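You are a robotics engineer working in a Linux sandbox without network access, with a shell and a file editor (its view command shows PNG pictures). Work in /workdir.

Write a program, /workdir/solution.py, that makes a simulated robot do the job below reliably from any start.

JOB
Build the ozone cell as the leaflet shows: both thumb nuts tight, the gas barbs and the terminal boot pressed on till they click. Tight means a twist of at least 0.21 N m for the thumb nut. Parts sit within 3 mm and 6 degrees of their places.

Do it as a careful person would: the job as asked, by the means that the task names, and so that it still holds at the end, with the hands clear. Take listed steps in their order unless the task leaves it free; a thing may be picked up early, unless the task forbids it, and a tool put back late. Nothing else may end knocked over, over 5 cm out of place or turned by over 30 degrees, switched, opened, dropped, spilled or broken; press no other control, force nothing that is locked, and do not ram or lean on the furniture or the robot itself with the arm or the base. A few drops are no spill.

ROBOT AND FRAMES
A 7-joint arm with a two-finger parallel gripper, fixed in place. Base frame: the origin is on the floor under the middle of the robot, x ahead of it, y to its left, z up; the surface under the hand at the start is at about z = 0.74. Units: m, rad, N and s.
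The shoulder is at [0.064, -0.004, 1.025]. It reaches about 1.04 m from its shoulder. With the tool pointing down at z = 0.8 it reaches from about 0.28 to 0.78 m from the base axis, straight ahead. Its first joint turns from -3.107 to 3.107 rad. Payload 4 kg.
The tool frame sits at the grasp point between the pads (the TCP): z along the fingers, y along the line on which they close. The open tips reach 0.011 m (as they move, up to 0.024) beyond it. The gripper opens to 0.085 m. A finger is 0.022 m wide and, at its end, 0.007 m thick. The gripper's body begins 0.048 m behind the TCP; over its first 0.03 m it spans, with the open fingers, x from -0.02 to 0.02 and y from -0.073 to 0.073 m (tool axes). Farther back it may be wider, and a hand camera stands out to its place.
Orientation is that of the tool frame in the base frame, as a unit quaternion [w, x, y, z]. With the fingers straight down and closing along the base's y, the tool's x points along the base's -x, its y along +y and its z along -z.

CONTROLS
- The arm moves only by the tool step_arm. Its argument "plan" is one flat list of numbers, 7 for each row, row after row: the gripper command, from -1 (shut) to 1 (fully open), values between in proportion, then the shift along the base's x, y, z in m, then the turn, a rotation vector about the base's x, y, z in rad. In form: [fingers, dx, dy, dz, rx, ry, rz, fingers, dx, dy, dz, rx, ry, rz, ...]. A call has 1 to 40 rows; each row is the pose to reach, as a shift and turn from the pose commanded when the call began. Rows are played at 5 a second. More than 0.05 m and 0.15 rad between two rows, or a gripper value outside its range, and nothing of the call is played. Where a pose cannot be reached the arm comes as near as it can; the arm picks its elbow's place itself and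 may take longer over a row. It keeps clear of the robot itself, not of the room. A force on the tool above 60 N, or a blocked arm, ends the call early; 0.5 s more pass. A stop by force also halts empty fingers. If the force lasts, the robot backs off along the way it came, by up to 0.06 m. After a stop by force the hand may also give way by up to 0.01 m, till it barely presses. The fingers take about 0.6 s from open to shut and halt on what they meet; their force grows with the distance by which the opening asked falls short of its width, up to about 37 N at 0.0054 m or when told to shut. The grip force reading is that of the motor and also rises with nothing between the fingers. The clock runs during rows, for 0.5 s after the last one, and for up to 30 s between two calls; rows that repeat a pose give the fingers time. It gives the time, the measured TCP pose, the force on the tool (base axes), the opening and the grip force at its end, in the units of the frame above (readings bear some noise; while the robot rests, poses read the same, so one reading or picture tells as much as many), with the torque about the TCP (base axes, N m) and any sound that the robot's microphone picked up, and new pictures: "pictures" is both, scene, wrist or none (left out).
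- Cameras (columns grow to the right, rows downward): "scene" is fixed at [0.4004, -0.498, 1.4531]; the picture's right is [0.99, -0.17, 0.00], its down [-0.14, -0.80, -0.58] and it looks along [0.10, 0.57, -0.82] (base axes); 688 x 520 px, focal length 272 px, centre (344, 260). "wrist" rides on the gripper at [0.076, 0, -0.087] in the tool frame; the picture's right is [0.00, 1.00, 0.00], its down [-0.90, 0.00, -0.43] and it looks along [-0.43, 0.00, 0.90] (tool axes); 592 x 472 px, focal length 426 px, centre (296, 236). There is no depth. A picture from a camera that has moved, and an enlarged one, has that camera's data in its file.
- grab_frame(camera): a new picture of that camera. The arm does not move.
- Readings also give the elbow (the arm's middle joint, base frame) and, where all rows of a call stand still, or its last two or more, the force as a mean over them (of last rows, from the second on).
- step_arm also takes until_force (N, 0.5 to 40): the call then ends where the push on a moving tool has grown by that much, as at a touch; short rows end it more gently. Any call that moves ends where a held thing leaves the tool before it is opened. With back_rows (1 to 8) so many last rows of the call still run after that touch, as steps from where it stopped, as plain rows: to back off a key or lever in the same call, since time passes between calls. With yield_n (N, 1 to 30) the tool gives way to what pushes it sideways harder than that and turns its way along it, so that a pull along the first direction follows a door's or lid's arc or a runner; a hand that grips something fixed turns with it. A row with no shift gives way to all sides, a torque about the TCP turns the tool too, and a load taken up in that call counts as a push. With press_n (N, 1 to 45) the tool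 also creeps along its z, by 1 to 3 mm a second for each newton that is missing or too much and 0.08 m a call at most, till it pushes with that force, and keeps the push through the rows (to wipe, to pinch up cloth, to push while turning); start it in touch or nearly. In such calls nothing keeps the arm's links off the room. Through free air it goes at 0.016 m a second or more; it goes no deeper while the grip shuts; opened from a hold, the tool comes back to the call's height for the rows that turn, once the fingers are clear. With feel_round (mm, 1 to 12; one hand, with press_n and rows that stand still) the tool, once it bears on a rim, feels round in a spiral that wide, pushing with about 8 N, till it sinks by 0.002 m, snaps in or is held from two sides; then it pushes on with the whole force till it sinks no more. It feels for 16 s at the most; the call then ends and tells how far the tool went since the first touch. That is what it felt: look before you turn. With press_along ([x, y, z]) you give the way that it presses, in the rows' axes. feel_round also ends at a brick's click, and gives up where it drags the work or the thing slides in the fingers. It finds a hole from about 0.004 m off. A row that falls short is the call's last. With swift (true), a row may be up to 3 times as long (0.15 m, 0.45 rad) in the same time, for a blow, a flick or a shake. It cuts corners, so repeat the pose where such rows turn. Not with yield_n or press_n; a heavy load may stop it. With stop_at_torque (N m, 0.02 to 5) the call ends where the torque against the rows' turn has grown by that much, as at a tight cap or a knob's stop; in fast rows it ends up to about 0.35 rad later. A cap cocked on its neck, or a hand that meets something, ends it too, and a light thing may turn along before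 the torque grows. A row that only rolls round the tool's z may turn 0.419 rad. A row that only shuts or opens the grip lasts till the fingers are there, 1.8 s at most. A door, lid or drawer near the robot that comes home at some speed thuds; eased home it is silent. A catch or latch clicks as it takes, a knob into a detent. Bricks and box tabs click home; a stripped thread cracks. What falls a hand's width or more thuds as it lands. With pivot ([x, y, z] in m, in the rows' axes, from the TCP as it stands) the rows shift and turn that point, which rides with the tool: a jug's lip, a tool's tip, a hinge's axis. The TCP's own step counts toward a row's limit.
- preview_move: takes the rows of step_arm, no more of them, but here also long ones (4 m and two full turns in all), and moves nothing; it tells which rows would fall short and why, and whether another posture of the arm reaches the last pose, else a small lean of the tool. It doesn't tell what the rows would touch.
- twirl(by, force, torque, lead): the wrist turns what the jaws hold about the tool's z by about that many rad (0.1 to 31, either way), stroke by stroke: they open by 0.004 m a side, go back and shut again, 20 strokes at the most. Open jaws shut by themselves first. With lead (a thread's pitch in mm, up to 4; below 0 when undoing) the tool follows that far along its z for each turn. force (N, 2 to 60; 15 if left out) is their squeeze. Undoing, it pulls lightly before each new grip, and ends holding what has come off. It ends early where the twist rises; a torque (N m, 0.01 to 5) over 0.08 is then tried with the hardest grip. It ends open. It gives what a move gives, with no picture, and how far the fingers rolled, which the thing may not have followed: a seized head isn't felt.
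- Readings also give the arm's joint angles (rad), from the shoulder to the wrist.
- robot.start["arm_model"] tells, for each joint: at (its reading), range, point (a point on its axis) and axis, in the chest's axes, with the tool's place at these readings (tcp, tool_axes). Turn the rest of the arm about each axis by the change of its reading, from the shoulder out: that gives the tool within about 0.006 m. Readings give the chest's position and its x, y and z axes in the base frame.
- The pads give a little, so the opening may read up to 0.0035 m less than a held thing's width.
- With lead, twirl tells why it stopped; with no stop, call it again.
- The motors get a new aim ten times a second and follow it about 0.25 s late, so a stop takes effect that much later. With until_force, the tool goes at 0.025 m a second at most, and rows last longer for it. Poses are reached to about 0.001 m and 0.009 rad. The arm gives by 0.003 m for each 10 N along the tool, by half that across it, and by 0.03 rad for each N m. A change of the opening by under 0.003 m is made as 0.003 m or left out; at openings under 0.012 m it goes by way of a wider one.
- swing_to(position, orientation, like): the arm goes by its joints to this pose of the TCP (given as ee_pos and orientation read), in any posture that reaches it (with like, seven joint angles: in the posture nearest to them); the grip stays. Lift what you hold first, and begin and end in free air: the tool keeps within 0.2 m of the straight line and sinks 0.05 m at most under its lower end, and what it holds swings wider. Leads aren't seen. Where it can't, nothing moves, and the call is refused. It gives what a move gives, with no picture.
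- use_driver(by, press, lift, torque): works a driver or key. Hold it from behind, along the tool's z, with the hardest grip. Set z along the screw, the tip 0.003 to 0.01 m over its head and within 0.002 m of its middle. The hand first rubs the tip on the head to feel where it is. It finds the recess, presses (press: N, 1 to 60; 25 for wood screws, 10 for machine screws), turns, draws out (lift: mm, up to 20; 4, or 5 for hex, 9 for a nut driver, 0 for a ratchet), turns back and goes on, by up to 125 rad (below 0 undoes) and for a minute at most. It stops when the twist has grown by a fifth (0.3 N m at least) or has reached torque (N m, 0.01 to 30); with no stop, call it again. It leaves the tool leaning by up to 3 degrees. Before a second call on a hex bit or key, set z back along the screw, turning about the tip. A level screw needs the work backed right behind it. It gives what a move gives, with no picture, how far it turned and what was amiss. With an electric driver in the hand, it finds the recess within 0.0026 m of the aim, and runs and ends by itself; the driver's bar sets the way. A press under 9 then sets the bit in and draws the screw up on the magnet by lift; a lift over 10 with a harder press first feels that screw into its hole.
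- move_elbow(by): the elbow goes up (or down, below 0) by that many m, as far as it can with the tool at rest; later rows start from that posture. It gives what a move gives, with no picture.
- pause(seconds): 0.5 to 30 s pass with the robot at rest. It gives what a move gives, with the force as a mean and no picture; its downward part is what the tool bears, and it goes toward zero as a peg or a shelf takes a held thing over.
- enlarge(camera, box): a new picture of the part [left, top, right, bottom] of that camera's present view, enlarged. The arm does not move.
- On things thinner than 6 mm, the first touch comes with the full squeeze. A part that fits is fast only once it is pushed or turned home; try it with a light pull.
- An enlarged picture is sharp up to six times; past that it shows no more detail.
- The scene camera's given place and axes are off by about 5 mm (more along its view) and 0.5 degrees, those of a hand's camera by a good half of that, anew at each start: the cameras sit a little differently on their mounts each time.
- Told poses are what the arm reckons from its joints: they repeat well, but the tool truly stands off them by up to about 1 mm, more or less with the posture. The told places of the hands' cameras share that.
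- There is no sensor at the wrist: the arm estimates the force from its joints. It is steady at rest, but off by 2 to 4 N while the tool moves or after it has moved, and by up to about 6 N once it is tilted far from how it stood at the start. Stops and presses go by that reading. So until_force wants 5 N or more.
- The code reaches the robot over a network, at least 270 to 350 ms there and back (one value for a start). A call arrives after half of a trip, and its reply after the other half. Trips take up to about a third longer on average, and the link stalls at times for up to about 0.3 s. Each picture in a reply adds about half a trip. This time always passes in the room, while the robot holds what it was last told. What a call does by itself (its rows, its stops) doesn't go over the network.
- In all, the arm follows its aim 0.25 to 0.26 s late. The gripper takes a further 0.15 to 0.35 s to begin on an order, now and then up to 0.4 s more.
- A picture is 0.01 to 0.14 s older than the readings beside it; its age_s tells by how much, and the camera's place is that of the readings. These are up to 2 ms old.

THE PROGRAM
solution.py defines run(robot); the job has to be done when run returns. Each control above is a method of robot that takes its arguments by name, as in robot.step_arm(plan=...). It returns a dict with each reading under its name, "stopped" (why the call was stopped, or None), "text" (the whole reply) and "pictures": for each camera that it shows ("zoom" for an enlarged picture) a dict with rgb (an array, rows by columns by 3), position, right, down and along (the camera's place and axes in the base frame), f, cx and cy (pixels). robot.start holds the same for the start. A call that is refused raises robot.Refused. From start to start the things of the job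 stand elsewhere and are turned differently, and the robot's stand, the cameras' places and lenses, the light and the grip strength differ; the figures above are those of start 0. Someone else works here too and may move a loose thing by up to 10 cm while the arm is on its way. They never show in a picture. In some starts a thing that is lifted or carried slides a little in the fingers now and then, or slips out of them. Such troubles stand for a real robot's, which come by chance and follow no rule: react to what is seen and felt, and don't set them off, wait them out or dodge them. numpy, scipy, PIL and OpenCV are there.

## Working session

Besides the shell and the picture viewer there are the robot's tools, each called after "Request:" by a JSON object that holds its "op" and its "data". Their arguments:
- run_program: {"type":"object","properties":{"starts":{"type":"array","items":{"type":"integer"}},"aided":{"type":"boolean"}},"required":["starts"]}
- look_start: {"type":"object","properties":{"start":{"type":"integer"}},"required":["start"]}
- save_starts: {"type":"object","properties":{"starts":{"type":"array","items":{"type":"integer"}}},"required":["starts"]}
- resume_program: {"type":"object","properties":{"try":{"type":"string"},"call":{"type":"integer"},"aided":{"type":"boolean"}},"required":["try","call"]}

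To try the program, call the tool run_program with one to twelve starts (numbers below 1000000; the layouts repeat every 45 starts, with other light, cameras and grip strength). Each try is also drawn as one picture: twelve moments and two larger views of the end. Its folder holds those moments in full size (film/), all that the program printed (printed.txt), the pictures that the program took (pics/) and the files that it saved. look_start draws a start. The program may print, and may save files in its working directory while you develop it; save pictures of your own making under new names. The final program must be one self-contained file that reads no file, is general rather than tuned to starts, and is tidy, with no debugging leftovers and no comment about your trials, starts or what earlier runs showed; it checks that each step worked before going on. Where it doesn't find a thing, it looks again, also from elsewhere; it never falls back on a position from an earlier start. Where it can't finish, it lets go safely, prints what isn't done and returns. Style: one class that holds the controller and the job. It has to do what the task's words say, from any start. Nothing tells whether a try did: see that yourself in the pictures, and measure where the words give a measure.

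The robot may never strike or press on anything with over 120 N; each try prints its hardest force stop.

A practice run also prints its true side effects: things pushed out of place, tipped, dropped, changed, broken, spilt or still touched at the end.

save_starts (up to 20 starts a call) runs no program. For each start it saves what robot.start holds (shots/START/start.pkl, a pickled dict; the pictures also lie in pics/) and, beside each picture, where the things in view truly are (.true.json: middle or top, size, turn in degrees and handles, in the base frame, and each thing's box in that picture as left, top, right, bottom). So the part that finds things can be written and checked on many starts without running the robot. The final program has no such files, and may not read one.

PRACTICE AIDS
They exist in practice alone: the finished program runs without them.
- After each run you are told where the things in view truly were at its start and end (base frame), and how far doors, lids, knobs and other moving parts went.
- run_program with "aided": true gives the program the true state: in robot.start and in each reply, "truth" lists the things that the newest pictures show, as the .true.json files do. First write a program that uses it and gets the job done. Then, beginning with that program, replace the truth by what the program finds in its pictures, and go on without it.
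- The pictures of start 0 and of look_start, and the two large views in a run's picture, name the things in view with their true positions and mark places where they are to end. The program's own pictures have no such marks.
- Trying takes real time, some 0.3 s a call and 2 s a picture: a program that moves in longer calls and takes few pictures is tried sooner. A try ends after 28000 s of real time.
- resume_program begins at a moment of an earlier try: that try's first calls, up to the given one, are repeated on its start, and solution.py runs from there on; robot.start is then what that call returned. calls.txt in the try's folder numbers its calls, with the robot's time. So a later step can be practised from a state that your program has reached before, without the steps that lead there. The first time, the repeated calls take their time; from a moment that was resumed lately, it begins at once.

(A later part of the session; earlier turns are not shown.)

Request:
{"op": "run_program", "data": {"starts": [21,26,90,91,92,93,94,95,96,98,99,100], "aided": false}}

```text
start 21: the program ran to its end; ended at 1316 s after 529 calls; force stops 0; side effects: none; picture: runs/038_start21/film.png
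truly, at the start (base frame, m): cell base middle [0.612, -0.132, 0.819], turned -89.0 degrees; tube seal middle [0.67, 0.09, 0.744], turned -135.0 degrees; tube seal middle [0.58, 0.31, 0.744], turned -64.0 degrees; ceramic tube middle [0.375, -0.211, 0.782], turned -153.0 degrees; cooling disc middle [0.408, 0.204, 0.745], turned -75.0 degrees; cell spacer middle [0.601, 0.2, 0.744], turned -5.0 degrees; cooling disc middle [0.379, 0.054, 0.745], turned 150.0 degrees; cell spacer middle [0.384, -0.062, 0.744], turned 115.0 degrees; cooling disc middle [0.635, 0.391, 0.745], turned 76.0 degrees; cell spacer middle [0.718, 0.023, 0.744], turned 106.0 degrees; cooling disc middle [0.392, 0.315, 0.745], turned 120.0 degrees; cell spacer middle [0.737, 0.325, 0.744], turned -166.0 degrees; cooling disc middle [0.536, 0.058, 0.745], turned 86.0 degrees; cell head middle [0.716, -0.443, 0.75], turned -86.0 degrees; cell fan middle [0.377, -0.488, 0.77], turned -64.0 degrees; thumb nut middle [0.455, -0.392, 0.747], turned -123.0 degrees
truly, at the end (base frame, m): cell base middle [0.612, -0.132, 0.819], turned -89.0 degrees; cooling disc middle [0.597, -0.132, 0.792], turned -74.0 degrees; cooling disc middle [0.597, -0.132, 0.809], turned 151.0 degrees; cooling disc middle [0.597, -0.132, 0.845], turned 76.0 degrees; cooling disc middle [0.597, -0.132, 0.827], turned 120.0 degrees; cooling disc middle [0.597, -0.132, 0.774], turned 85.0 degrees; cell head middle [0.598, -0.131, 0.872], turned 91.0 degrees; cell fan middle [0.658, -0.131, 0.791], turned -89.0 degrees; thumb nut middle [0.598, -0.2, 0.884], turned -137.0 degrees; gas barb middle [0.598, -0.164, 0.891], turned -120.0 degrees; thumb nut middle [0.596, -0.064, 0.884], turned 45.0 degrees; gas barb middle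 [0.597, -0.098, 0.891], turned 48.0 degrees; terminal boot middle [0.597, -0.132, 0.892], turned -163.0 degrees
The cell is built: both nuts are tight, and the boot, the barbs and the fan are home.

start 26: the program ran to its end; ended at 1432 s after 555 calls; force stops 0; side effects: none; picture: runs/038_start26/film.png
truly, at the start (base frame, m): cell base middle [0.582, 0.0, 0.819], turned -90.0 degrees; tube seal middle [0.445, 0.496, 0.744], turned -25.0 degrees; tube seal middle [0.573, 0.31, 0.744], turned -114.0 degrees; ceramic tube middle [0.687, -0.092, 0.782], turned 47.0 degrees; cooling disc middle [0.696, 0.174, 0.745], turned -103.0 degrees; cell spacer middle [0.56, 0.142, 0.744], turned 75.0 degrees; cooling disc middle [0.39, 0.394, 0.745], turned 38.0 degrees; cell spacer middle [0.551, 0.39, 0.744], turned 14.0 degrees; cooling disc middle [0.771, 0.377, 0.745], turned -134.0 degrees; cell spacer middle [0.574, 0.218, 0.744], turned 0.0 degrees; cooling disc middle [0.666, 0.323, 0.745], turned 26.0 degrees; cell spacer middle [0.717, 0.078, 0.744], turned -133.0 degrees; cooling disc middle [0.697, 0.492, 0.745], turned 120.0 degrees; cell head middle [0.389, 0.015, 0.75], turned 93.0 degrees; cell fan middle [0.453, -0.329, 0.77], turned -118.0 degrees; thumb nut middle [0.411, -0.464, 0.747], turned -30.0 degrees
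truly, at the end (base frame, m): cell base middle [0.582, 0.0, 0.819], turned -90.0 degrees; cooling disc middle [0.567, 0.0, 0.774], turned -155.0 degrees; cooling disc middle [0.568, 0.0, 0.827], turned 42.0 degrees; cooling disc middle [0.568, -0.001, 0.809], turned 133.0 degrees; cooling disc middle [0.568, 0.0, 0.792], turned -34.0 degrees; cooling disc middle [0.568, 0.0, 0.845], turned 150.0 degrees; cell head middle [0.568, 0.0, 0.872], turned -89.0 degrees; cell fan middle [0.628, 0.001, 0.791], turned -90.0 degrees; thumb nut middle [0.567, 0.068, 0.884], turned -117.0 degrees; gas barb middle [0.568, -0.033, 0.891], turned -104.0 degrees; thumb nut middle [0.567, -0.068, 0.884], turned -100.0 degrees; gas barb middle [0.567, 0.033, 0.891], turned 122.0 degrees; terminal boot middle [0.567, 0.0, 0.892], turned -119.0 degrees
The cell is built: both nuts are tight, and the boot, the barbs and the fan are home.

start 90: the program ran to its end; ended at 1291 s after 539 calls; force stops 1, the hardest at 85 N; side effects: none; picture: runs/038_start90/film.png
truly, at the start (base frame, m): cell base middle [0.624, -0.1, 0.819], turned -90.0 degrees; tube seal middle [0.398, 0.15, 0.744], turned 107.0 degrees; tube seal middle [0.336, 0.389, 0.744], turned -118.0 degrees; ceramic tube middle [0.685, -0.246, 0.782], turned 139.0 degrees; cooling disc middle [0.409, 0.392, 0.745], turned 178.0 degrees; cell spacer middle [0.479, 0.152, 0.744], turned 131.0 degrees; cooling disc middle [0.361, 0.298, 0.745], turned 86.0 degrees; cell spacer middle [0.323, -0.111, 0.744], turned -146.0 degrees; cooling disc middle [0.518, 0.298, 0.745], turned 129.0 degrees; cell spacer middle [0.653, 0.06, 0.744], turned -62.0 degrees; cooling disc middle [0.665,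 0.356, 0.745], turned -86.0 degrees; cell spacer middle [0.525, 0.453, 0.744], turned -1.0 degrees; cooling disc middle [0.616, 0.216, 0.745], turned 106.0 degrees; cell head middle [0.509, -0.32, 0.75], turned -99.0 degrees; cell fan middle [0.487, -0.478, 0.77], turned -114.0 degrees; thumb nut middle [0.45, 0.061, 0.747], turned 22.0 degrees
truly, at the end (base frame, m): cell base middle [0.624, -0.1, 0.819], turned -90.0 degrees; cooling disc middle [0.609, -0.1, 0.792], turned 176.0 degrees; cooling disc middle [0.608, -0.1, 0.809], turned 84.0 degrees; cooling disc middle [0.609, -0.1, 0.774], turned 135.0 degrees; cooling disc middle [0.608, -0.1, 0.845], turned -86.0 degrees; cooling disc middle [0.609, -0.1, 0.827], turned 121.0 degrees; cell head middle [0.609, -0.1, 0.872], turned -90.0 degrees; cell fan middle [0.67, -0.1, 0.791], turned -90.0 degrees; thumb nut middle [0.609, -0.032, 0.884], turned 96.0 degrees; gas barb middle [0.61, -0.133, 0.891], turned -162.0 degrees; thumb nut middle [0.609, -0.168, 0.884], turned -59.0 degrees; gas barb middle [0.609, -0.067, 0.891], turned 79.0 degrees; terminal boot middle [0.609, -0.1, 0.892], turned -166.0 degrees
The cell is built: both nuts are tight, and the boot, the barbs and the fan are home.

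start 91: the program ran to its end; ended at 1287 s after 503 calls; force stops 0; side effects: none; picture: runs/038_start91/film.png
truly, at the start (base frame, m): cell base middle [0.528, -0.104, 0.819], turned 174.0 degrees; tube seal middle [0.303, -0.129, 0.744], turned -39.0 degrees; tube seal middle [0.356, -0.051, 0.744], turned 24.0 degrees; ceramic tube middle [0.518, -0.242, 0.782], turned -163.0 degrees; cooling disc middle [0.318, 0.403, 0.745], turned 101.0 degrees; cell spacer middle [0.454, 0.418, 0.744], turned -102.0 degrees; cooling disc middle [0.351, 0.236, 0.745], turned -17.0 degrees; cell spacer middle [0.394, 0.113, 0.744], turned -101.0 degrees; cooling disc middle [0.721, 0.207, 0.745], turned 96.0 degrees; cell spacer middle [0.345, 0.038, 0.744], turned 20.0 degrees; cooling disc middle [0.521, 0.068, 0.745], turned -34.0 degrees; cell spacer middle [0.602, 0.156, 0.744], turned -4.0 degrees; cooling disc middle [0.669, 0.392, 0.745], turned -105.0 degrees; cell head middle [0.525, -0.537, 0.75], turned -112.0 degrees; cell fan middle [0.406, -0.467, 0.77], turned -56.0 degrees; thumb nut middle [0.393, -0.145, 0.747], turned 38.0 degrees
truly, at the end (base frame, m): cell base middle [0.528, -0.104, 0.819], turned 174.0 degrees; cooling disc middle [0.53, -0.09, 0.827], turned 98.0 degrees; cooling disc middle [0.53, -0.089, 0.792], turned -16.0 degrees; cooling disc middle [0.529, -0.088, 0.809], turned 93.0 degrees; cooling disc middle [0.529, -0.089, 0.774], turned -44.0 degrees; cooling disc middle [0.53, -0.09, 0.845], turned -111.0 degrees; cell head middle [0.53, -0.09, 0.872], turned 174.0 degrees; cell fan middle [0.524, -0.149, 0.791], turned -6.0 degrees; thumb nut middle [0.597, -0.097, 0.884], turned 19.0 degrees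; gas barb middle [0.497, -0.086, 0.891], turned 109.0 degrees; thumb nut middle [0.462, -0.082, 0.884], turned 19.0 degrees; gas barb middle [0.563, -0.094, 0.891], turned 74.0 degrees; terminal boot middle [0.53, -0.089, 0.892], turned 99.0 degrees
The cell is built: both nuts are tight, and the boot, the barbs and the fan are home.

start 92: the program ran to its end; ended at 1243 s after 501 calls; force stops 0; side effects: none; picture: runs/038_start92/film.png
truly, at the start (base frame, m): cell base middle [0.453, -0.141, 0.819], turned 178.0 degrees; tube seal middle [0.371, 0.101, 0.744], turned -75.0 degrees; tube seal middle [0.331, -0.004, 0.744], turned 104.0 degrees; ceramic tube middle [0.307, -0.136, 0.782], turned 131.0 degrees; cooling disc middle [0.535, -0.018, 0.745], turned 23.0 degrees; cell spacer middle [0.468, 0.195, 0.744], turned 151.0 degrees; cooling disc middle [0.523, 0.324, 0.745], turned -162.0 degrees; cell spacer middle [0.446, 0.292, 0.744], turned -148.0 degrees; cooling disc middle [0.593, 0.192, 0.745], turned 142.0 degrees; cell spacer middle [0.619, 0.078, 0.744], turned 162.0 degrees; cooling disc middle [0.304, 0.236, 0.745], turned 140.0 degrees; cell spacer middle [0.625, -0.077, 0.744], turned 108.0 degrees; cooling disc middle [0.423, 0.029, 0.745], turned 66.0 degrees; cell head middle [0.501, -0.315, 0.75], turned -101.0 degrees; cell fan middle [0.45, -0.519, 0.77], turned -120.0 degrees; thumb nut middle [0.321, -0.405, 0.747], turned 82.0 degrees
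truly, at the end (base frame, m): cell base middle [0.453, -0.141, 0.819], turned 178.0 degrees; cooling disc middle [0.453, -0.126, 0.774], turned 53.0 degrees; cooling disc middle [0.453, -0.126, 0.827], turned -164.0 degrees; cooling disc middle [0.454, -0.125, 0.792], turned 145.0 degrees; cooling disc middle [0.453, -0.126, 0.845], turned 138.0 degrees; cooling disc middle [0.454, -0.126, 0.809], turned 59.0 degrees; cell head middle [0.453, -0.126, 0.872], turned -3.0 degrees; cell fan middle [0.451, -0.186, 0.791], turned 178.0 degrees; thumb nut middle [0.386, -0.123, 0.884], turned 64.0 degrees; gas barb middle [0.486, -0.128, 0.891], turned 77.0 degrees; thumb nut middle [0.522, -0.129, 0.884], turned 58.0 degrees; gas barb middle [0.42, -0.125, 0.891], turned 77.0 degrees; terminal boot middle [0.454, -0.126, 0.892], turned 103.0 degrees
The cell is built: both nuts are tight, and the boot, the barbs and the fan are home.

start 93: the program ran to its end; ended at 1232 s after 486 calls; force stops 0; side effects: none; picture: runs/038_start93/film.png
truly, at the start (base frame, m): cell base middle [0.647, 0.175, 0.819], turned 96.0 degrees; tube seal middle [0.372, -0.039, 0.744], turned 41.0 degrees; tube seal middle [0.595, 0.023, 0.744], turned 33.0 degrees; ceramic tube middle [0.713, -0.084, 0.782], turned -25.0 degrees; cooling disc middle [0.364, 0.438, 0.745], turned -2.0 degrees; cell spacer middle [0.433, -0.026, 0.744], turned 176.0 degrees; cooling disc middle [0.516, 0.065, 0.745], turned 48.0 degrees; cell spacer middle [0.577, -0.075, 0.744], turned 92.0 degrees; cooling disc middle [0.598, 0.365, 0.745], turned -37.0 degrees; cell spacer middle [0.429, 0.291, 0.744], turned 30.0 degrees; cooling disc middle [0.486, 0.478, 0.745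], turned -139.0 degrees; cell spacer middle [0.5, 0.183, 0.744], turned -24.0 degrees; cooling disc middle [0.61, 0.525, 0.745], turned 98.0 degrees; cell head middle [0.528, -0.202, 0.75], turned -68.0 degrees; cell fan middle [0.583, -0.364, 0.77], turned -114.0 degrees; thumb nut middle [0.424, 0.162, 0.747], turned -32.0 degrees
truly, at the end (base frame, m): cell base middle [0.648, 0.175, 0.819], turned 96.0 degrees; cooling disc middle [0.663, 0.177, 0.792], turned -4.0 degrees; cooling disc middle [0.662, 0.176, 0.774], turned 48.0 degrees; cooling disc middle [0.663, 0.176, 0.827], turned -32.0 degrees; cooling disc middle [0.662, 0.177, 0.809], turned -151.0 degrees; cooling disc middle [0.663, 0.176, 0.845], turned 104.0 degrees; cell head middle [0.663, 0.176, 0.872], turned 96.0 degrees; cell fan middle [0.603, 0.17, 0.791], turned -84.0 degrees; thumb nut middle [0.67, 0.109, 0.884], turned -123.0 degrees; gas barb middle [0.667, 0.144, 0.891], turned -144.0 degrees; thumb nut middle [0.656, 0.245, 0.884], turned -148.0 degrees; gas barb middle [0.659, 0.209, 0.891], turned 165.0 degrees; terminal boot middle [0.663, 0.177, 0.892], turned 171.0 degrees
The cell is built: both nuts are tight, and the boot, the barbs and the fan are home.

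start 94: the program ran to its end; ended at 1227 s after 499 calls; force stops 0; side effects: none; picture: runs/038_start94/film.png
truly, at the start (base frame, m): cell base middle [0.635, -0.1, 0.819], turned -90.0 degrees; tube seal middle [0.751, -0.024, 0.744], turned -41.0 degrees; tube seal middle [0.745, -0.163, 0.744], turned 13.0 degrees; ceramic tube middle [0.88, -0.272, 0.782], turned 59.0 degrees; cooling disc middle [0.468, 0.025, 0.745], turned 131.0 degrees; cell spacer middle [0.526, -0.068, 0.744], turned -124.0 degrees; cooling disc middle [0.553, 0.235, 0.745], turned 162.0 degrees; cell spacer middle [0.666, 0.042, 0.744], turned -149.0 degrees; cooling disc middle [0.432, 0.182, 0.745], turned 24.0 degrees; cell spacer middle [0.43, -0.224, 0.744], turned 22.0 degrees; cooling disc middle [0.661, 0.124, 0.745], turned 37.0 degrees; cell spacer middle [0.743, 0.098, 0.744], turned -18.0 degrees; cooling disc middle [0.692, 0.307, 0.745], turned -106.0 degrees; cell head middle [0.545, -0.344, 0.75], turned -77.0 degrees; cell fan middle [0.446, -0.41, 0.77], turned -80.0 degrees; thumb nut middle [0.421, -0.061, 0.747], turned -67.0 degrees
truly, at the end (base frame, m): cell base middle [0.635, -0.1, 0.819], turned -90.0 degrees; cooling disc middle [0.62, -0.1, 0.774], turned 108.0 degrees; cooling disc middle [0.619, -0.1, 0.792], turned 171.0 degrees; cooling disc middle [0.619, -0.1, 0.827], turned 21.0 degrees; cooling disc middle [0.62, -0.099, 0.809], turned 41.0 degrees; cooling disc middle [0.62, -0.1, 0.845], turned -106.0 degrees; cell head middle [0.621, -0.1, 0.872], turned -90.0 degrees; cell fan middle [0.681, -0.101, 0.791], turned -91.0 degrees; thumb nut middle [0.619, -0.168, 0.884], turned -99.0 degrees; gas barb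 middle [0.62, -0.133, 0.891], turned -167.0 degrees; thumb nut middle [0.62, -0.032, 0.884], turned 36.0 degrees; gas barb middle [0.621, -0.067, 0.891], turned 163.0 degrees; terminal boot middle [0.62, -0.1, 0.892], turned -165.0 degrees
The cell is built: both nuts are tight, and the boot, the barbs and the fan are home.

start 95: the program ran to its end; ended at 1170 s after 463 calls; force stops 0; side effects: none; picture: runs/038_start95/film.png
truly, at the start (base frame, m): cell base middle [0.617, 0.071, 0.819], turned 20.0 degrees; tube seal middle [0.367, 0.269, 0.744], turned -107.0 degrees; tube seal middle [0.373, 0.333, 0.744], turned -112.0 degrees; ceramic tube middle [0.368, -0.144, 0.782], turned -155.0 degrees; cooling disc middle [0.375, 0.466, 0.745], turned 51.0 degrees; cell spacer middle [0.449, 0.057, 0.744], turned 144.0 degrees; cooling disc middle [0.751, 0.413, 0.745], turned -121.0 degrees; cell spacer middle [0.509, 0.348, 0.744], turned -102.0 degrees; cooling disc middle [0.522, 0.253, 0.745], turned -112.0 degrees; cell spacer middle [0.491, 0.487, 0.744], turned 58.0 degrees; cooling disc middle [0.68, 0.619, 0.745], turned -88.0 degrees; cell spacer middle [0.462, 0.583, 0.744], turned -113.0 degrees; cooling disc middle [0.686, 0.233, 0.745], turned 100.0 degrees; cell head middle [0.603, -0.376, 0.75], turned -163.0 degrees; cell fan middle [0.423, -0.303, 0.77], turned -106.0 degrees; thumb nut middle [0.457, 0.146, 0.747], turned 157.0 degrees
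truly, at the end (base frame, m): cell base middle [0.617, 0.071, 0.819], turned 19.0 degrees; cooling disc middle [0.622, 0.057, 0.827], turned 48.0 degrees; cooling disc middle [0.623, 0.057, 0.809], turned -153.0 degrees; cooling disc middle [0.623, 0.057, 0.792], turned -125.0 degrees; cooling disc middle [0.622, 0.057, 0.845], turned -100.0 degrees; cooling disc middle [0.622, 0.057, 0.774], turned 87.0 degrees; cell head middle [0.622, 0.056, 0.872], turned -160.0 degrees; cell fan middle [0.601, 0.114, 0.791], turned 19.0 degrees; thumb nut middle [0.686, 0.079, 0.884], turned 132.0 degrees; gas barb middle [0.653, 0.067, 0.891], turned 110.0 degrees; thumb nut middle [0.558, 0.034, 0.884], turned -155.0 degrees; gas barb middle [0.591, 0.045, 0.891], turned 132.0 degrees; terminal boot middle [0.622, 0.056, 0.892], turned 110.0 degrees
The cell is built: both nuts are tight, and the boot, the barbs and the fan are home.

start 96: the program ran to its end; ended at 1234 s after 479 calls; force stops 0; side effects: none; picture: runs/038_start96/film.png
truly, at the start (base frame, m): cell base middle [0.517, 0.043, 0.819], turned 0.0 degrees; tube seal middle [0.35, 0.191, 0.744], turned -78.0 degrees; tube seal middle [0.53, 0.311, 0.744], turned 124.0 degrees; ceramic tube middle [0.655, -0.019, 0.782], turned 143.0 degrees; cooling disc middle [0.535, 0.417, 0.745], turned 85.0 degrees; cell spacer middle [0.404, 0.317, 0.744], turned -90.0 degrees; cooling disc middle [0.706, 0.514, 0.745], turned -94.0 degrees; cell spacer middle [0.403, 0.256, 0.744], turned 168.0 degrees; cooling disc middle [0.511, 0.635, 0.745], turned 135.0 degrees; cell spacer middle [0.54, 0.21, 0.744], turned -74.0 degrees; cooling disc middle [0.417, 0.486, 0.745], turned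 -129.0 degrees; cell spacer middle [0.334, 0.542, 0.744], turned -126.0 degrees; cooling disc middle [0.336, 0.357, 0.745], turned 3.0 degrees; cell head middle [0.376, -0.129, 0.75], turned -77.0 degrees; cell fan middle [0.562, -0.316, 0.77], turned -94.0 degrees; thumb nut middle [0.345, 0.058, 0.747], turned 140.0 degrees
truly, at the end (base frame, m): cell base middle [0.517, 0.044, 0.819], turned 0.0 degrees; cooling disc middle [0.517, 0.03, 0.792], turned 78.0 degrees; cooling disc middle [0.517, 0.028, 0.827], turned -18.0 degrees; cooling disc middle [0.516, 0.029, 0.809], turned 120.0 degrees; cooling disc middle [0.517, 0.028, 0.845], turned -129.0 degrees; cooling disc middle [0.517, 0.029, 0.774], turned 2.0 degrees; cell head middle [0.517, 0.028, 0.872], turned 0.0 degrees; cell fan middle [0.517, 0.089, 0.791], turned 0.0 degrees; thumb nut middle [0.449, 0.029, 0.884], turned 96.0 degrees; gas barb middle [0.55, 0.028, 0.891], turned -92.0 degrees; thumb nut middle [0.585, 0.029, 0.884], turned 96.0 degrees; gas barb middle [0.484, 0.028, 0.891], turned -111.0 degrees; terminal boot middle [0.517, 0.029, 0.892], turned -104.0 degrees
The cell is built: both nuts are tight, and the boot, the barbs and the fan are home.

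start 98: the program ran to its end; ended at 307 s after 189 calls; force stops 7, the hardest at 79 N; side effects: none; picture: runs/038_start98/film.png
truly, at the start (base frame, m): cell base middle [0.601, -0.053, 0.819], turned 79.0 degrees; tube seal middle [0.621, 0.527, 0.744], turned 138.0 degrees; tube seal middle [0.611, 0.202, 0.744], turned -6.0 degrees; ceramic tube middle [0.422, -0.413, 0.782], turned 142.0 degrees; cooling disc middle [0.464, 0.14, 0.745], turned 148.0 degrees; cell spacer middle [0.446, 0.417, 0.744], turned -1.0 degrees; cooling disc middle [0.707, 0.307, 0.745], turned -173.0 degrees; cell spacer middle [0.553, 0.096, 0.744], turned 50.0 degrees; cooling disc middle [0.693, 0.133, 0.745], turned 130.0 degrees; cell spacer middle [0.699, 0.542, 0.744], turned -154.0 degrees; cooling disc middle [0.639, 0.397, 0.745], turned -6.0 degrees; cell spacer middle [0.616, 0.299, 0.744], turned -68.0 degrees; cooling disc middle [0.533, 0.354, 0.745], turned -163.0 degrees; cell head middle [0.502, -0.236, 0.75], turned 177.0 degrees; cell fan middle [0.463, -0.323, 0.77], turned -109.0 degrees; thumb nut middle [0.633, -0.478, 0.747], turned 10.0 degrees
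truly, at the end (base frame, m): cell base middle [0.601, -0.053, 0.819], turned 79.0 degrees; tube seal middle [0.616, -0.056, 0.782], turned 47.0 degrees; tube seal middle [0.611, 0.202, 0.744], turned -6.0 degrees; ceramic tube middle [0.422, -0.413, 0.782], turned 142.0 degrees; cooling disc middle [0.464, 0.14, 0.745], turned 148.0 degrees; cell spacer middle [0.446, 0.417, 0.744], turned -1.0 degrees; cooling disc middle [0.707, 0.307, 0.745], turned -173.0 degrees; cell spacer middle [0.553, 0.096, 0.744], turned 50.0 degrees; cooling disc middle [0.693, 0.133, 0.745], turned 130.0 degrees; cell spacer middle [0.699, 0.542, 0.744], turned -154.0 degrees; cooling disc middle [0.639, 0.397, 0.745], turned -6.0 degrees; cell spacer middle [0.616, 0.299, 0.744], turned -68.0 degrees; cooling disc middle [0.533, 0.354, 0.745], turned -163.0 degrees; cell head middle [0.502, -0.236, 0.75], turned 177.0 degrees; cell fan middle [0.463, -0.323, 0.77], turned -109.0 degrees; thumb nut middle [0.633, -0.478, 0.747], turned 10.0 degrees
The cell is not finished, as the seal does not go home. Not done: seal, tube, disc, spacer, disc, spacer, disc, spacer, disc, spacer, disc, seal, head, nut, nut, boot, barb, barb, fan.

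start 99: the program ran to its end; ended at 1243 s after 502 calls; force stops 0; side effects: none; picture: runs/038_start99/film.png
truly, at the start (base frame, m): cell base middle [0.609, -0.012, 0.819], turned 138.0 degrees; tube seal middle [0.502, 0.172, 0.744], turned 101.0 degrees; tube seal middle [0.445, 0.156, 0.744], turned -158.0 degrees; ceramic tube middle [0.711, -0.158, 0.782], turned 20.0 degrees; cooling disc middle [0.405, 0.268, 0.745], turned 6.0 degrees; cell spacer middle [0.688, 0.258, 0.744], turned -151.0 degrees; cooling disc middle [0.718, 0.163, 0.745], turned 102.0 degrees; cell spacer middle [0.483, 0.354, 0.744], turned -121.0 degrees; cooling disc middle [0.59, 0.277, 0.745], turned -54.0 degrees; cell spacer middle [0.359, 0.181, 0.744], turned -81.0 degrees; cooling disc middle [0.538, 0.457, 0.745], turned -146.0 degrees; cell spacer middle [0.408, 0.014, 0.744], turned -125.0 degrees; cooling disc middle [0.702, 0.386, 0.745], turned -173.0 degrees; cell head middle [0.504, -0.213, 0.75], turned 173.0 degrees; cell fan middle [0.469, -0.399, 0.77], turned -108.0 degrees; thumb nut middle [0.492, -0.288, 0.747], turned -78.0 degrees
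truly, at the end (base frame, m): cell base middle [0.61, -0.011, 0.819], turned 138.0 degrees; cooling disc middle [0.62, -0.001, 0.827], turned 11.0 degrees; cooling disc middle [0.621, 0.0, 0.774], turned 84.0 degrees; cooling disc middle [0.619, 0.0, 0.792], turned -74.0 degrees; cooling disc middle [0.62, 0.0, 0.809], turned -141.0 degrees; cooling disc middle [0.62, -0.001, 0.845], turned 175.0 degrees; cell head middle [0.621, 0.0, 0.872], turned 138.0 degrees; cell fan middle [0.58, -0.045, 0.791], turned 138.0 degrees; thumb nut middle [0.671, -0.046, 0.884], turned -42.0 degrees; gas barb middle [0.646, -0.023, 0.891], turned -113.0 degrees; thumb nut middle [0.57, 0.046, 0.884], turned -91.0 degrees; gas barb middle [0.597, 0.022, 0.891], turned -134.0 degrees; terminal boot middle [0.62, 0.0, 0.892], turned -147.0 degrees
The cell is built: both nuts are tight, and the boot, the barbs and the fan are home.

start 100: the program ran to its end; ended at 1207 s after 474 calls; force stops 0; side effects: none; picture: runs/038_start100/film.png
truly, at the start (base frame, m): cell base middle [0.541, -0.005, 0.819], turned -98.0 degrees; tube seal middle [0.546, 0.136, 0.744], turned 93.0 degrees; tube seal middle [0.386, 0.053, 0.744], turned 114.0 degrees; ceramic tube middle [0.382, -0.051, 0.782], turned 1.0 degrees; cooling disc middle [0.4, 0.308, 0.745], turned 104.0 degrees; cell spacer middle [0.663, 0.087, 0.744], turned -4.0 degrees; cooling disc middle [0.556, 0.222, 0.745], turned 175.0 degrees; cell spacer middle [0.408, 0.428, 0.744], turned -83.0 degrees; cooling disc middle [0.463, 0.194, 0.745], turned 110.0 degrees; cell spacer middle [0.557, 0.364, 0.744], turned 151.0 degrees; cooling disc middle [0.602, 0.471, 0.745], turned 20.0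 degrees; cell spacer middle [0.304, 0.16, 0.744], turned 137.0 degrees; cooling disc middle [0.652, 0.326, 0.745], turned -125.0 degrees; cell head middle [0.385, -0.306, 0.75], turned 168.0 degrees; cell fan middle [0.398, -0.436, 0.77], turned -102.0 degrees; thumb nut middle [0.515, -0.492, 0.747], turned 133.0 degrees
truly, at the end (base frame, m): cell base middle [0.542, -0.006, 0.819], turned -98.0 degrees; cooling disc middle [0.526, -0.003, 0.809], turned 99.0 degrees; cooling disc middle [0.527, -0.003, 0.774], turned 164.0 degrees; cooling disc middle [0.526, -0.003, 0.792], turned 117.0 degrees; cooling disc middle [0.525, -0.004, 0.845], turned 22.0 degrees; cooling disc middle [0.526, -0.003, 0.827], turned -136.0 degrees; cell head middle [0.527, -0.003, 0.872], turned -98.0 degrees; cell fan middle [0.586, -0.011, 0.791], turned -98.0 degrees; thumb nut middle [0.536, 0.064, 0.884], turned 55.0 degrees; gas barb middle [0.523, -0.036, 0.891], turned -99.0 degrees; thumb nut middle [0.517, -0.071, 0.884], turned -107.0 degrees; gas barb middle [0.532, 0.03, 0.891], turned 141.0 degrees; terminal boot middle [0.527, -0.003, 0.892], turned -129.0 degrees
The cell is built: both nuts are tight, and the boot, the barbs and the fan are home.
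```

```bash
cd /workdir; sed -n '/==== step 0/,$p' runs/038_start98/log.txt | grep -v "^      " | cut -c1-190 | head -150
```

```text
==== step 0 seal
== saved step0 at call 22
plan (seal/u[623. 526.]s1.79 seal) -> plan(1.34 rest=None lean=20) 0.2s
   #23 step_arm 1r  t 64.3 [616.5 -58.1 980. ] F [ 0. -1. -1.] w 0.0416 0.0   
   #24 swing_to   t 69.4 [623.9 523.3 866.9] F [ 0. -3. -3.] w 0.0416 0.1   
   #25 grab_frame
observe  -> (seal/u[622. 528.]s1.88 spacer/u[700. 542.]s1.77) 0.1s
confirm (seal/u[623. 526.]s1.79) -> seal/u[622. 528.]s1.88 0.1s
plan (seal/u[622. 528.]s1.88 seal) -> plan(1.23 rest=None lean=20) 0.2s
   #26 step_arm 4r  t 72.1 [623.3 524.4 794.3] F [ 1. -2. -0.] w 0.0416 0.1   
   #27 step_arm 1r {'until_force': 8} t 74.1 [623.5 524.5 767.5] F [ 1. -2.  1.] w 0.0416 0.1   
   #28 step_arm 1r  t 75.4 [623.4 524.4 767.6] F [ 1. -2.  1.] w 0.0297 0.1   
   #29 step_arm 2r  t 76.6 [623.4 524.4 767.5] F [ 1. -2.  1.] w 0.0297 0.1   
   #30 step_arm 1r  t 78.2 [623.4 524.3 767.6] F [ 1. -2.  1.] w 0.0416 0.1   
   #31 step_arm 3r  t 79.7 [623.2 524.6 867.9] F [ 1. -3. -0.] w 0.0416 0.0   
take (seal/u[622. 528.]s1.88 T[621.8 525.8 767.2] 0.034) -> False 0.0s
plan (seal/u[622. 528.]s1.88 seal) -> plan(1.23 rest=None lean=20) 0.2s
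   #32 step_arm 1r  t 81.0 [623.2 524.6 867.5] F [-0. -3. -0.] w 0.0416 0.0   
   #33 grab_frame
observe  -> (seal/u[548. 524.]s1.82 spacer/u[700. 542.]s1.77) 0.2s
scan (view seal) -> () 1.5s
confirm (seal/u[622. 528.]s1.88) -> None 2.0s
plan (seal/u[548. 524.]s1.82 seal) -> plan(0.65 rest=None lean=10) 0.3s
   #34 swing_to   t 86.3 [548.4 520.8 867.4] F [ 1. -1.  0.] w 0.0416 0.1   
   #35 grab_frame
observe  -> (seal/u[548. 524.]s1.85) 0.4s
confirm (seal/u[548. 524.]s1.82) -> seal/u[548. 524.]s1.85 0.4s
plan (seal/u[548. 524.]s1.85 seal) -> plan(0.60 rest=None lean=10) 0.3s
   #36 step_arm 4r  t 89.3 [548.1 522.1 794.3] F [ 2. -1.  0.] w 0.0416 0.1   
   #37 step_arm 1r {'until_force': 8} t 91.3 [548.2 521.7 766.9] F [ 2. -0. -1.] w 0.0416 0.0   
   #38 step_arm 1r  t 92.8 [548.  521.5 766.9] F [ 2. -1. -1.] w 0.0317 6.3   
   #39 step_arm 2r  t 94.1 [548.  521.5 766.9] F [ 2. -1. -1.] w 0.0317 6.4   
   #40 step_arm 5r  t 96.0 [547.9 521.1 867.2] F [ 0. -0. -3.] w 0.0317 6.3   
take (seal/u[548. 524.]s1.85 T[547.1 521.7 766.2] 0.034) -> True 0.0s
   #41 swing_to   t 99.3 [584.9 -51.3 945. ] F [-0.  2. -2.] w 0.0317 5.9   
   #42 grab_frame
see_held (view) -> True 0.2s
see_base (view [1]) -> True 0.1s
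   #43 step_arm 3r  t 101.6 [614.4 -57.2 930.6] F [ 2. -1.  1.] w 0.0317 6.1   
   #44 step_arm 1r {'until_force': 5} t 104.0 [614.5 -56.5 907.2] F [0. 0. 2.] w 0.0341 15.8   
   #45 step_arm 1r  t 105.5 [614.4 -56.5 907.2] F [0. 1. 2.] w 0.0341 39.9   
   #46 step_arm 1r {'until_force': 18} t 107.2 [614.9 -56.4 897.4] F [-4.  1. 18.] w 0.0341 39.9   
enter (seal T[616.4 -57.2 760. ] ([0. 0.] [-0.  0.] [0. 0.] [-0.  0.] [-0. -0.] [0. 0.] [ 0. -0.])) -> T[616.4 -57.2 760. ] 0.0s
insert (seal T[616.1 -57.1 760. ]) -> T[616.4 -57.2 760. ] 0.3s
   #47 step_arm 1r  t 109.2 [614.8 -56.4 897. ] F [ 1.  0. -1.] w 0.0425 0.0   
   #48 step_arm 2r  t 110.4 [613.7 -56.3 944.6] F [ 2.  0. -2.] w 0.0425 0.1   
   #49 step_arm 1r  t 111.6 [585.  -50.5 945. ] F [ 1. -0. -2.] w 0.0425 0.0   
   #50 grab_frame
see_base (view [1]) -> True 0.1s
rise (seal T[ 0. -0. 20.] T[613.7 -56.  786.4]) -> 0.11 0.6s
tamping (seal T[616.3 -57.2 760.1] 0.11) -> (T[604.8 -53.9 792. ] 0) 0.5s
   #51 step_arm 1r  t 114.7 [585.2 -50.5 944.6] F [ 2. -1. -3.] w 0.0275 0.0   
   #52 swing_to   t 119.5 [576.6 -45.5 950.6] F [-0. -0. -0.] w 0.0275 0.0   
   #53 step_arm 1r  t 120.6 [605.  -54.1 950.4] F [ 0.  0. -1.] w 0.0275 0.1   
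   #54 step_arm 2r {'until_force': 8} t 123.1 [605.3 -53.6 910.8] F [ 1.  0. -2.] w 0.0275 0.0   
   #55 step_arm 1r  t 124.4 [605.5 -53.4 910.7] F [ 1.  0. -2.] w 0.0196 0.2   
   #56 step_arm 3r {'until_force': 30.0} t 126.6 [605.6 -54.9 902.2] F [-0. -1.  1.] w 0.0196 0.4 stopped in row 1: FORCE;  
   #57 step_arm 1r  t 127.7 [605.7 -54.8 902.1] F [-3.  0.  7.] w 0.0196 0.2   
   #58 step_arm 1r  t 128.7 [605.6 -54.7 902. ] F [-6.  1. 13.] w 0.0196 0.1   
   #59 step_arm 1r  t 129.8 [605.5 -54.7 901.9] F [-8.  1. 18.] w 0.0196 0.3   
   #60 step_arm 1r  t 130.9 [605.3 -54.7 901.7] F [-10.   1.  24.] w 0.0196 1.1   
   #61 step_arm 1r  t 132.0 [605.  -54.5 901.2] F [-13.   1.  29.] w 0.02 1.4   
   #62 step_arm 1r  t 133.2 [605.  -54.2 900.7] F [-15.   2.  36.] w 0.02 2.3   
   #63 step_arm 1r  t 134.2 [605.2 -53.9 886.8] F [-2. -0. 15.] w 0.02 1.1   
   #64 step_arm 1r  t 135.3 [605.3 -54.1 886.1] F [-10.   1.  26.] w 0.02 0.8   
   #65 step_arm 1r  t 136.5 [605.3 -54.2 885.5] F [-12.   2.  31.] w 0.02 1.4   
   #66 step_arm 1r  t 137.5 [605.  -54.  884.7] F [-14.   2.  37.] w 0.02 1.5   
   #67 step_arm 1r  t 139.0 [605.2 -54.  872.7] F [-1.  0.  0.] w 0.0196 0.1 stopped in row 1: the force on the tool passed its limit at 60 N (the readings are from after the stop); the c  
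   #68 step_arm 1r  t 140.1 [605.6 -54.2 872.3] F [-3.  1.  3.] w 0.0196 0.0   
   #69 step_arm 1r  t 141.3 [605.5 -54.2 872.2] F [-5.  1. 10.] w 0.0196 0.1   
   #70 step_arm 1r  t 142.4 [605.4 -53.9 871.9] F [-7.  2. 16.] w 0.0196 0.0   
   #71 step_arm 1r  t 143.4 [605.3 -53.8 871.6] F [-10.   2.  22.] w 0.0196 0.8   
   #72 step_arm 1r  t 144.5 [605.3 -53.9 871.5] F [-12.   2.  27.] w 0.02 1.2   
   #73 step_arm 1r  t 145.6 [605.1 -53.9 870.7] F [-14.   2.  33.] w 0.02 1.7   
   #74 step_arm 1r  t 146.6 [605.3 -53.6 870.2] F [-15.   2.  38.] w 0.02 2.4   
   #75 step_arm 1r  t 147.7 [605.1 -53.6 868.9] F [-17.   2.  42.] w 0.0205 3.4   
   #76 step_arm 1r  t 148.8 [606.  -54.1 869.3] F [ 1. -0. -2.] w 0.0196 0.7   
push (T[604.8 -53.9 792. ] 42) -> None 0.0s
   #77 step_arm 1r  t 149.9 [605.7 -53.7 872.9] F [ 0.  0. -2.] w 0.0196 0.0   
   #78 step_arm 1r  t 151.2 [605.9 -53.9 873.2] F [ 0.  0. -2.] w 0.0275 0.1   
   #79 step_arm 2r  t 152.5 [605.6 -53.4 951.4] F [ 1.  0. -2.] w 0.0275 0.1   
tamp (seal T[604.8 -53.9 792. ] 0.11 0 42) -> 0.0766 0.1s
   #80 step_arm 1r  t 154.1 [605.9 -53.7 951.4] F [ 1.  0. -2.] w 0.0425 0.0   
   #81 step_arm 1r  t 155.2 [576.5 -45.2 951.3] F [ 1. -0. -2.] w 0.0425 0.1   
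   #82 grab_frame
see_base (view [1]) -> True 0.1s
rise (seal T[ 0. -0. 20.] T[604.8 -53.9 792. ]) -> 0.0758 0.6s
tamping (seal T[617.5 -58.  760.4] 0.0758) -> (T[605.9 -54.7 792.3] 0) 0.5s
   #83 step_arm 1r  t 158.4 [576.9 -45.5 951. ] F [ 0. -1. -3.] w 0.0275 0.0   
   #84 step_arm 1r  t 159.4 [576.9 -45.6 951. ] F [ 0. -0. -2.] w 0.0275 0.1   
   #85 step_arm 1r  t 160.6 [606.1 -55.1 951.3] F [-2. -0. -1.] w 0.0275 0.2   
   #86 step_arm 2r {'until_force': 8} t 164.5 [605.9 -54.7 877.1] F [ 1. -0. -2.] w 0.0275 0.0   
   #87 step_arm 1r  t 165.9 [606.  -54.4 877.2] F [ 1. -0. -2.] w 0.0196 0.0   
   #88 step_arm 3r {'until_force': 30.0} t 168.2 [605.3 -54.3 869.2] F [-2. -1.  0.] w 0.0196 0.0 stopped in row 2: FORCE;  
   #89 step_arm 1r  t 169.2 [605.7 -54.5 869.2] F [-4. -2.  7.] w 0.0196 0.2   
   #90 step_arm 1r  t 170.4 [605.5 -54.4 869. ] F [-6. -2. 13.] w 0.0196 0.5   
   #91 step_arm 1r  t 171.4 [605.4 -54.4 868.9] F [-8. -2. 19.] w 0.0196 0.1   
   #92 step_arm 1r  t 172.5 [605.5 -54.5 868.8] F [-10.  -2.  23.] w 0.0196 0.5   
   #93 step_arm 1r  t 173.6 [605.4 -54.5 868. ] F [-13.  -2.  30.] w 0.0196 0.7   
   #94 step_arm 1r  t 174.7 [605.3 -54.2 867.5] F [-14.  -1.  34.] w 0.02 1.9   
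   #95 step_arm 1r  t 175.7 [605.2 -54.  866.3] F [-18.  -0.  42.] w 0.0205 2.9   
   #96 step_arm 1r  t 176.9 [605.2 -54.  865.1] F [-20.   0.  45.] w 0.0205 3.1   
   #97 step_arm 1r  t 178.0 [605.1 -54.1 864.1] F [-22.   0.  49.] w 0.0205 3.6   
   #98 step_arm 1r  t 179.1 [606.1 -54.2 863.4] F [ 0. -2. -1.] w 0.0196 0.1   
push (T[605.9 -54.7 792.3] 48) -> None 0.0s
   #99 step_arm 1r  t 180.2 [605.6 -54.  867. ] F [-0. -1. -1.] w 0.0196 0.0   
   #100 step_arm 1r  t 181.8 [605.8 -54.1 867.2] F [ 0. -1. -1.] w 0.0275 0.0   
   #101 step_arm 3r  t 184.1 [605.5 -55.  948.5] F [ 1.  1. -2.] w 0.0275 0.0   
tamp (seal T[605.9 -54.7 792.3] 0.0758 0 48) -> 0.0707 0.0s
   #102 step_arm 1r  t 186.3 [606.2 -54.3 949.8] F [ 1.  0. -2.] w 0.0425 0.0   
   #103 step_arm 1r  t 187.6 [577.7 -45.8 949.9] F [ 0.  2. -0.] w 0.0425 0.1   
   #104 grab_frame
see_base (view [1]) -> True 0.1s
rise (seal T[ 0. -0. 20.] T[605.9 -54.7 792.3]) -> 0.0629 0.6s
tamping (seal T[616.9 -57.8 760.5] 0.0629) -> (T[605.4 -54.4 792.4] 0) 0.5s
   #105 step_arm 1r  t 190.8 [578.  -46.2 950. ] F [ 0.  1. -1.] w 0.0275 0.1   
   #106 step_arm 1r  t 191.9 [578.  -46.2 950. ] F [ 0.  1. -1.] w 0.0275 0.1   
   #107 step_arm 1r  t 193.0 [606.4 -54.8 949. ] F [ 1.  0. -0.] w 0.0275 0.1   
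   #108 step_arm 3r {'until_force': 8} t 197.3 [606.3 -54.  862.6] F [ 0. -1. -3.] w 0.0275 0.2   
   #109 step_arm 1r  t 198.8 [606.2 -54.  862.5] F [ 0. -1. -3.] w 0.0196 0.0   
   #110 step_arm 2r {'until_force': 30.0} t 200.9 [606.7 -54.3 855.1] F [ 2.  0. -2.] w 0.0196 0.1 stopped in row 1: FORCE;  
   #111 step_arm 1r  t 202.0 [606.9 -54.3 855. ] F [-0. -0.  6.] w 0.0196 0.0   
   #112 step_arm 1r  t 203.1 [606.7 -54.3 854.8] F [-3. -0. 12.] w 0.0196 0.1   
   #113 step_arm 1r  t 204.1 [606.6 -54.2 854.7] F [-5.  0. 18.] w 0.0196 0.1   
   #114 step_arm 1r  t 205.2 [606.3 -54.1 854.8] F [-7.  0. 25.] w 0.0196 0.4   
   #115 step_arm 1r  t 206.3 [606.2 -54.  854.3] F [-9.  1. 29.] w 0.02 0.6   
   #116 step_arm 1r  t 207.3 [606.2 -54.  853.4] F [-12.   1.  35.] w 0.02 1.6   
   #117 step_arm 1r  t 208.5 [606.3 -53.8 851.9] F [-14.   1.  41.] w 0.02 2.0   
   #118 step_arm 1r  t 209.5 [606.  -53.9 849.5] F [-17.   2.  46.] w 0.0205 2.8   
   #119 step_arm 1r  t 210.6 [606.1 -53.8 846.9] F [-17.   0.  45.] w 0.0205 2.8   
   #120 step_arm 1r  t 212.0 [607.  -53.9 842.1] F [ 0. -1. -1.] w 0.0196 0.3 stopped in row 1: the force on the tool passed its limit at 70 N (the readings are from after the stop); the c  
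   #121 step_arm 1r  t 213.1 [607.  -53.8 842. ] F [-2. -1.  5.] w 0.0196 0.1   
   #122 step_arm 1r  t 214.2 [606.9 -53.8 841.9] F [-5. -1. 10.] w 0.0196 0.3   
   #123 step_arm 1r  t 215.4 [606.7 -53.7 841.7] F [-7. -1. 17.] w 0.0196 0.2   
   #124 step_arm 1r  t 216.5 [606.6 -53.5 841.5] F [-10.  -1.  24.] w 0.0196 0.8   
   #125 step_arm 1r  t 217.6 [606.5 -53.5 841. ] F [-12.  -1.  30.] w 0.02 1.6   
   #126 step_arm 1r  t 218.9 [606.3 -53.6 840.4] F [-14.  -1.  34.] w 0.02 1.4   
   #127 step_arm 1r  t 220.0 [606.3 -53.6 839.3] F [-15.   0.  38.] w 0.02 1.5   
   #128 step_arm 1r  t 221.1 [606.3 -53.3 838.3] F [-19.   2.  46.] w 0.0205 3.3   
   #129 step_arm 1r  t 222.2 [606.2 -53.3 837. ] F [-21.   2.  50.] w 0.0205 3.2   
   #130 step_arm 1r  t 223.4 [606.6 -52.6 836. ] F [-4. -1.  2.] w 0.0196 0.2 stopped in row 1: the force on the tool passed its limit at 63 N (the readings are from after the stop); the c  
   #131 step_arm 1r  t 224.6 [606.6 -52.6 835.9] F [-6.  1.  8.] w 0.0196 0.0   
   #132 step_arm 1r  t 225.7 [606.5 -52.5 835.8] F [-9.  1. 14.] w 0.0196 0.3   
   #133 step_arm 1r  t 226.8 [606.4 -52.5 835.6] F [-12.   1.  20.] w 0.0196 0.0   
   #134 step_arm 1r  t 227.8 [606.6 -52.5 835.1] F [-14.   1.  25.] w 0.0196 1.1   
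   #135 step_arm 1r  t 228.9 [606.4 -52.5 834.6] F [-16.   1.  32.] w 0.02 1.5   
   #136 step_arm 1r  t 230.0 [606.2 -52.3 834. ] F [-17.   1.  36.] w 0.02 1.8   
   #137 step_arm 1r  t 231.1 [605.9 -52.1 833.2] F [-20.   1.  43.] w 0.02 2.7   
   #138 step_arm 1r  t 232.1 [605.9 -52.  832.1] F [-21.   2.  48.] w 0.0205 2.1   
   #139 step_arm 1r  t 233.4 [606.  -51.7 831.3] F [-4.  0.  4.] w 0.0196 0.9 stopped in row 1: the force on the tool passed its limit at 62 N (the readings are from after the stop); the c  
```

```bash
cd /workdir; grep -n -i -B12 -A8 "above 60\|force on the tool \(was\|rose\|exce\)\|stopped in row.*force" runs/038_start90/log.txt | cut -c1-190 | head -70
```

```text
61-   #30 step_arm 5r  t 75.8 [398.5 150.5 864.2] F [ 1. -1.  0.] w 0.0314 5.1   
62-take (seal/u[397. 152.]s1.84 T[396.7 151.8 764.6] 0.034) -> True 0.0s
63-   #31 swing_to   t 81.1 [580.  -99.5 942.9] F [-0. -0.  0.] w 0.0314 5.7   
64-   #32 grab_frame
65-      fit ['seal'] d [ 0.12 -0.08  0.01  0.    0.06 -0.  ] 0.56
66-      seek ['seal'] d [ 1.71  0.01 -1.8  -0.01 -0.04 -0.04] 0.63
67-see_held (view) -> True 0.2s
68-      fit [] d [ 0.2  -0.05  0.12  0.01 -0.01  0.01] 0.77
69-see_base (view [1]) -> True 0.1s
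70-   #33 step_arm 3r  t 83.2 [609.9 -99.5 929.8] F [-1.  0.  0.] w 0.0314 4.9   
71-   #34 step_arm 1r {'until_force': 5} t 85.8 [609.7 -99.6 905.9] F [-1. -2.  3.] w 0.0333 12.0   
72-   #35 step_arm 1r  t 87.0 [609.7 -99.7 905.9] F [-1. -2.  3.] w 0.0333 32.1   
73:   #36 step_arm 1r {'until_force': 18} t 89.0 [610.  -99.8 895.8] F [-0. -1.  2.] w 0.0333 32.1 stopped in row 1: FORCE;  
74-enter (seal T[608.9 -98.7 760.1] ([0. 0.] [-0.  0.] [0. 0.] [-0.  0.] [-0. -0.] [0. 0.] [ 0. -0.])) -> T[608.9 -98.7 760.1] 0.0s
75-insert (seal T[608.7 -98.7 760. ]) -> T[608.9 -98.7 760.1] 0.3s
76-   #37 step_arm 1r  t 90.4 [610.  -99.9 895.9] F [-1. -1.  3.] w 0.0422 0.0   
77-   #38 step_arm 2r  t 91.6 [608.7 -99.1 943.5] F [ 0. -2.  1.] w 0.0422 0.1   
78-   #39 step_arm 1r  t 92.7 [578.  -98.3 942.6] F [ 0. -1.  1.] w 0.0422 0.1   
79-   #40 grab_frame
80-      fit [] d [ 0.14 -0.19 -0.01  0.   -0.   -0.01] 0.72
81-see_base (view [1]) -> True 0.1s
82-rise (seal T[ 0.  0. 20.] T[608.7 -98.7 785.2]) -> 0.111 0.6s
83-tamping (seal T[609.1 -98.9 760.1] 0.111) -> (T[ 597.3 -101.1  792. ] 0) 0.6s
84-   #41 step_arm 1r  t 95.6 [578.4 -98.8 942.9] F [ 0. -1.  1.] w 0.0281 0.0   
85-   #42 swing_to   t 99.1 [ 611.7 -259.7  946. ] F [-0. -1.  2.] w 0.0281 0.1   
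86-   #43 swing_to   t 102.5 [ 567.2 -106.6  949.9] F [-0. -2.  2.] w 0.0281 0.0   
87-   #44 step_arm 1r  t 103.6 [ 598.2 -101.3  949.9] F [-2. -0.  2.] w 0.0281 0.1   
88-   #45 step_arm 1r {'until_force': 8} t 106.0 [ 597.2 -101.2  909.7] F [-1. -1.  4.] w 0.0281 0.1   
89-   #46 step_arm 1r  t 107.4 [ 597.2 -101.4  910.3] F [-1. -1.  3.] w 0.02 0.1   
90:   #47 step_arm 3r {'until_force': 30.0} t 109.6 [ 597.2 -101.5  901.9] F [-3. -1.  5.] w 0.02 0.4 stopped in row 1: FORCE;  
91-   #48 step_arm 1r  t 110.6 [ 597.4 -101.5  902. ] F [-2. -1. 11.] w 0.02 0.1   
92-   #49 step_arm 1r  t 111.7 [ 597.3 -101.5  901.8] F [-6.  0. 18.] w 0.02 0.0   
93-   #50 step_arm 1r  t 112.7 [ 597.2 -101.5  901.7] F [-8.  0. 22.] w 0.02 0.0   
94-   #51 step_arm 1r  t 113.8 [ 597.  -101.6  901.4] F [-10.   1.  29.] w 0.0204 0.2   
95-   #52 step_arm 1r  t 114.8 [ 596.9 -101.6  900.5] F [-12.   1.  35.] w 0.0204 0.7   
96-   #53 step_arm 1r  t 115.8 [ 596.1 -101.8  889.6] F [-4. -1. 19.] w 0.0204 1.1   
97-   #54 step_arm 1r  t 116.8 [ 597.4 -101.9  883. ] F [-5. -0. 20.] w 0.0204 0.5   
98-   #55 step_arm 1r  t 117.8 [ 597.2 -101.7  881.5] F [-7.  0. 25.] w 0.0204 1.2   
--
111-   #66 step_arm 1r  t 131.8 [ 598.  -101.2  948.9] F [-1. -1.  2.] w 0.0422 0.0   
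112-   #67 step_arm 1r  t 132.8 [ 567.2 -106.2  948.8] F [-1. -1.  2.] w 0.0422 0.1   
113-   #68 grab_frame
114-      fit [] d [ 0.54  0.31  0.11  0.   -0.    0.  ] 0.71
115-see_base (view [1]) -> True 0.1s
116-rise (seal T[ 0.  0. 20.] T[ 597.3 -101.1  792. ]) -> 0.063 0.6s
117-tamping (seal T[609.6 -98.6 760.2] 0.063) -> (T[ 597.8 -100.7  792.1] 0) 0.5s
118-   #69 step_arm 1r  t 135.9 [ 567.3 -106.1  948.6] F [-1. -1.  2.] w 0.0281 0.1   
119-   #70 step_arm 1r  t 136.9 [ 568.2 -107.   948.7] F [-1. -1.  2.] w 0.0281 0.0   
120-   #71 step_arm 1r  t 138.3 [ 598.  -101.5  948.8] F [-2. -1.  0.] w 0.0281 0.1   
121-   #72 step_arm 3r {'until_force': 8} t 142.6 [ 598.1 -101.5  861.5] F [-2. -2.  3.] w 0.0281 0.0   
122-   #73 step_arm 1r  t 144.0 [ 598.1 -101.6  861.8] F [-1. -2.  3.] w 0.02 0.0   
123:   #74 step_arm 2r {'until_force': 30.0} t 146.1 [ 597.8 -102.3  853.7] F [-1. -0.  2.] w 0.02 0.1 stopped in row 1: FORCE;  
124-   #75 step_arm 1r  t 147.2 [ 598.2 -101.   850.8] F [-1. -0.  3.] w 0.02 0.0   
125-   #76 step_arm 1r  t 148.2 [ 598.3 -101.   846.9] F [-1. -0.  3.] w 0.02 0.0   
126-   #77 step_arm 1r  t 149.3 [ 598.2 -101.4  845.2] F [-2. -0.  8.] w 0.02 0.1   
127-   #78 step_arm 1r  t 150.3 [ 598.1 -101.4  845.1] F [-5.  0. 14.] w 0.02 0.0   
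128-   #79 step_arm 1r  t 151.3 [ 598.1 -101.4  844.9] F [-7.  0. 19.] w 0.02 0.6   
129-   #80 step_arm 1r  t 152.3 [ 598.  -101.3  843.6] F [-8.  1. 24.] w 0.0204 0.6   
130-   #81 step_arm 1r  t 153.4 [ 598.2 -102.   842.5] F [-10.   0.  30.] w 0.0204 1.1   
131-   #82 step_arm 1r  t 154.4 [ 598.3 -101.9  833.2] F [-7.  0. 21.] w 0.0204 1.0   
132-   #83 step_arm 1r  t 155.4 [ 598.2 -101.8  832.7] F [-9. -0. 25.] w 0.0204 2.2   
133-   #84 step_arm 1r  t 156.4 [ 598.3 -101.7  824.8] F [-6. -1. 20.] w 0.0204 1.0   
134-   #85 step_arm 1r  t 157.5 [ 598.3 -101.6  823.6] F [-8. -1. 24.] w 0.0204 0.5   
135-   #86 step_arm 1r  t 158.5 [ 598.3 -101.9  819.7] F [-5. -1. 20.] w 0.0204 0.9   
136-   #87 step_arm 1r  t 159.5 [ 598.5 -101.6  815.2] F [-7. -0. 24.] w 0.0204 0.8   
137-   #88 step_arm 1r  t 160.6 [ 598.4 -101.7  814.7] F [-9. -0. 28.] w 0.0204 0.7   
138-   #89 step_arm 1r  t 161.6 [ 598.6 -101.8  804.6] F [-6.  0. 20.] w 0.0204 0.2   
139-   #90 step_arm 1r  t 162.6 [ 598.4 -101.8  803.7] F [-8.  0. 24.] w 0.0204 1.3   
140-   #91 step_arm 1r  t 163.6 [ 598.3 -101.8  803.2] F [-10.   1.  30.] w 0.0204 0.7   
141-   #92 step_arm 1r  t 164.7 [ 598.2 -102.   798.7] F [-9.  0. 28.] w 0.0204 1.8   
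```

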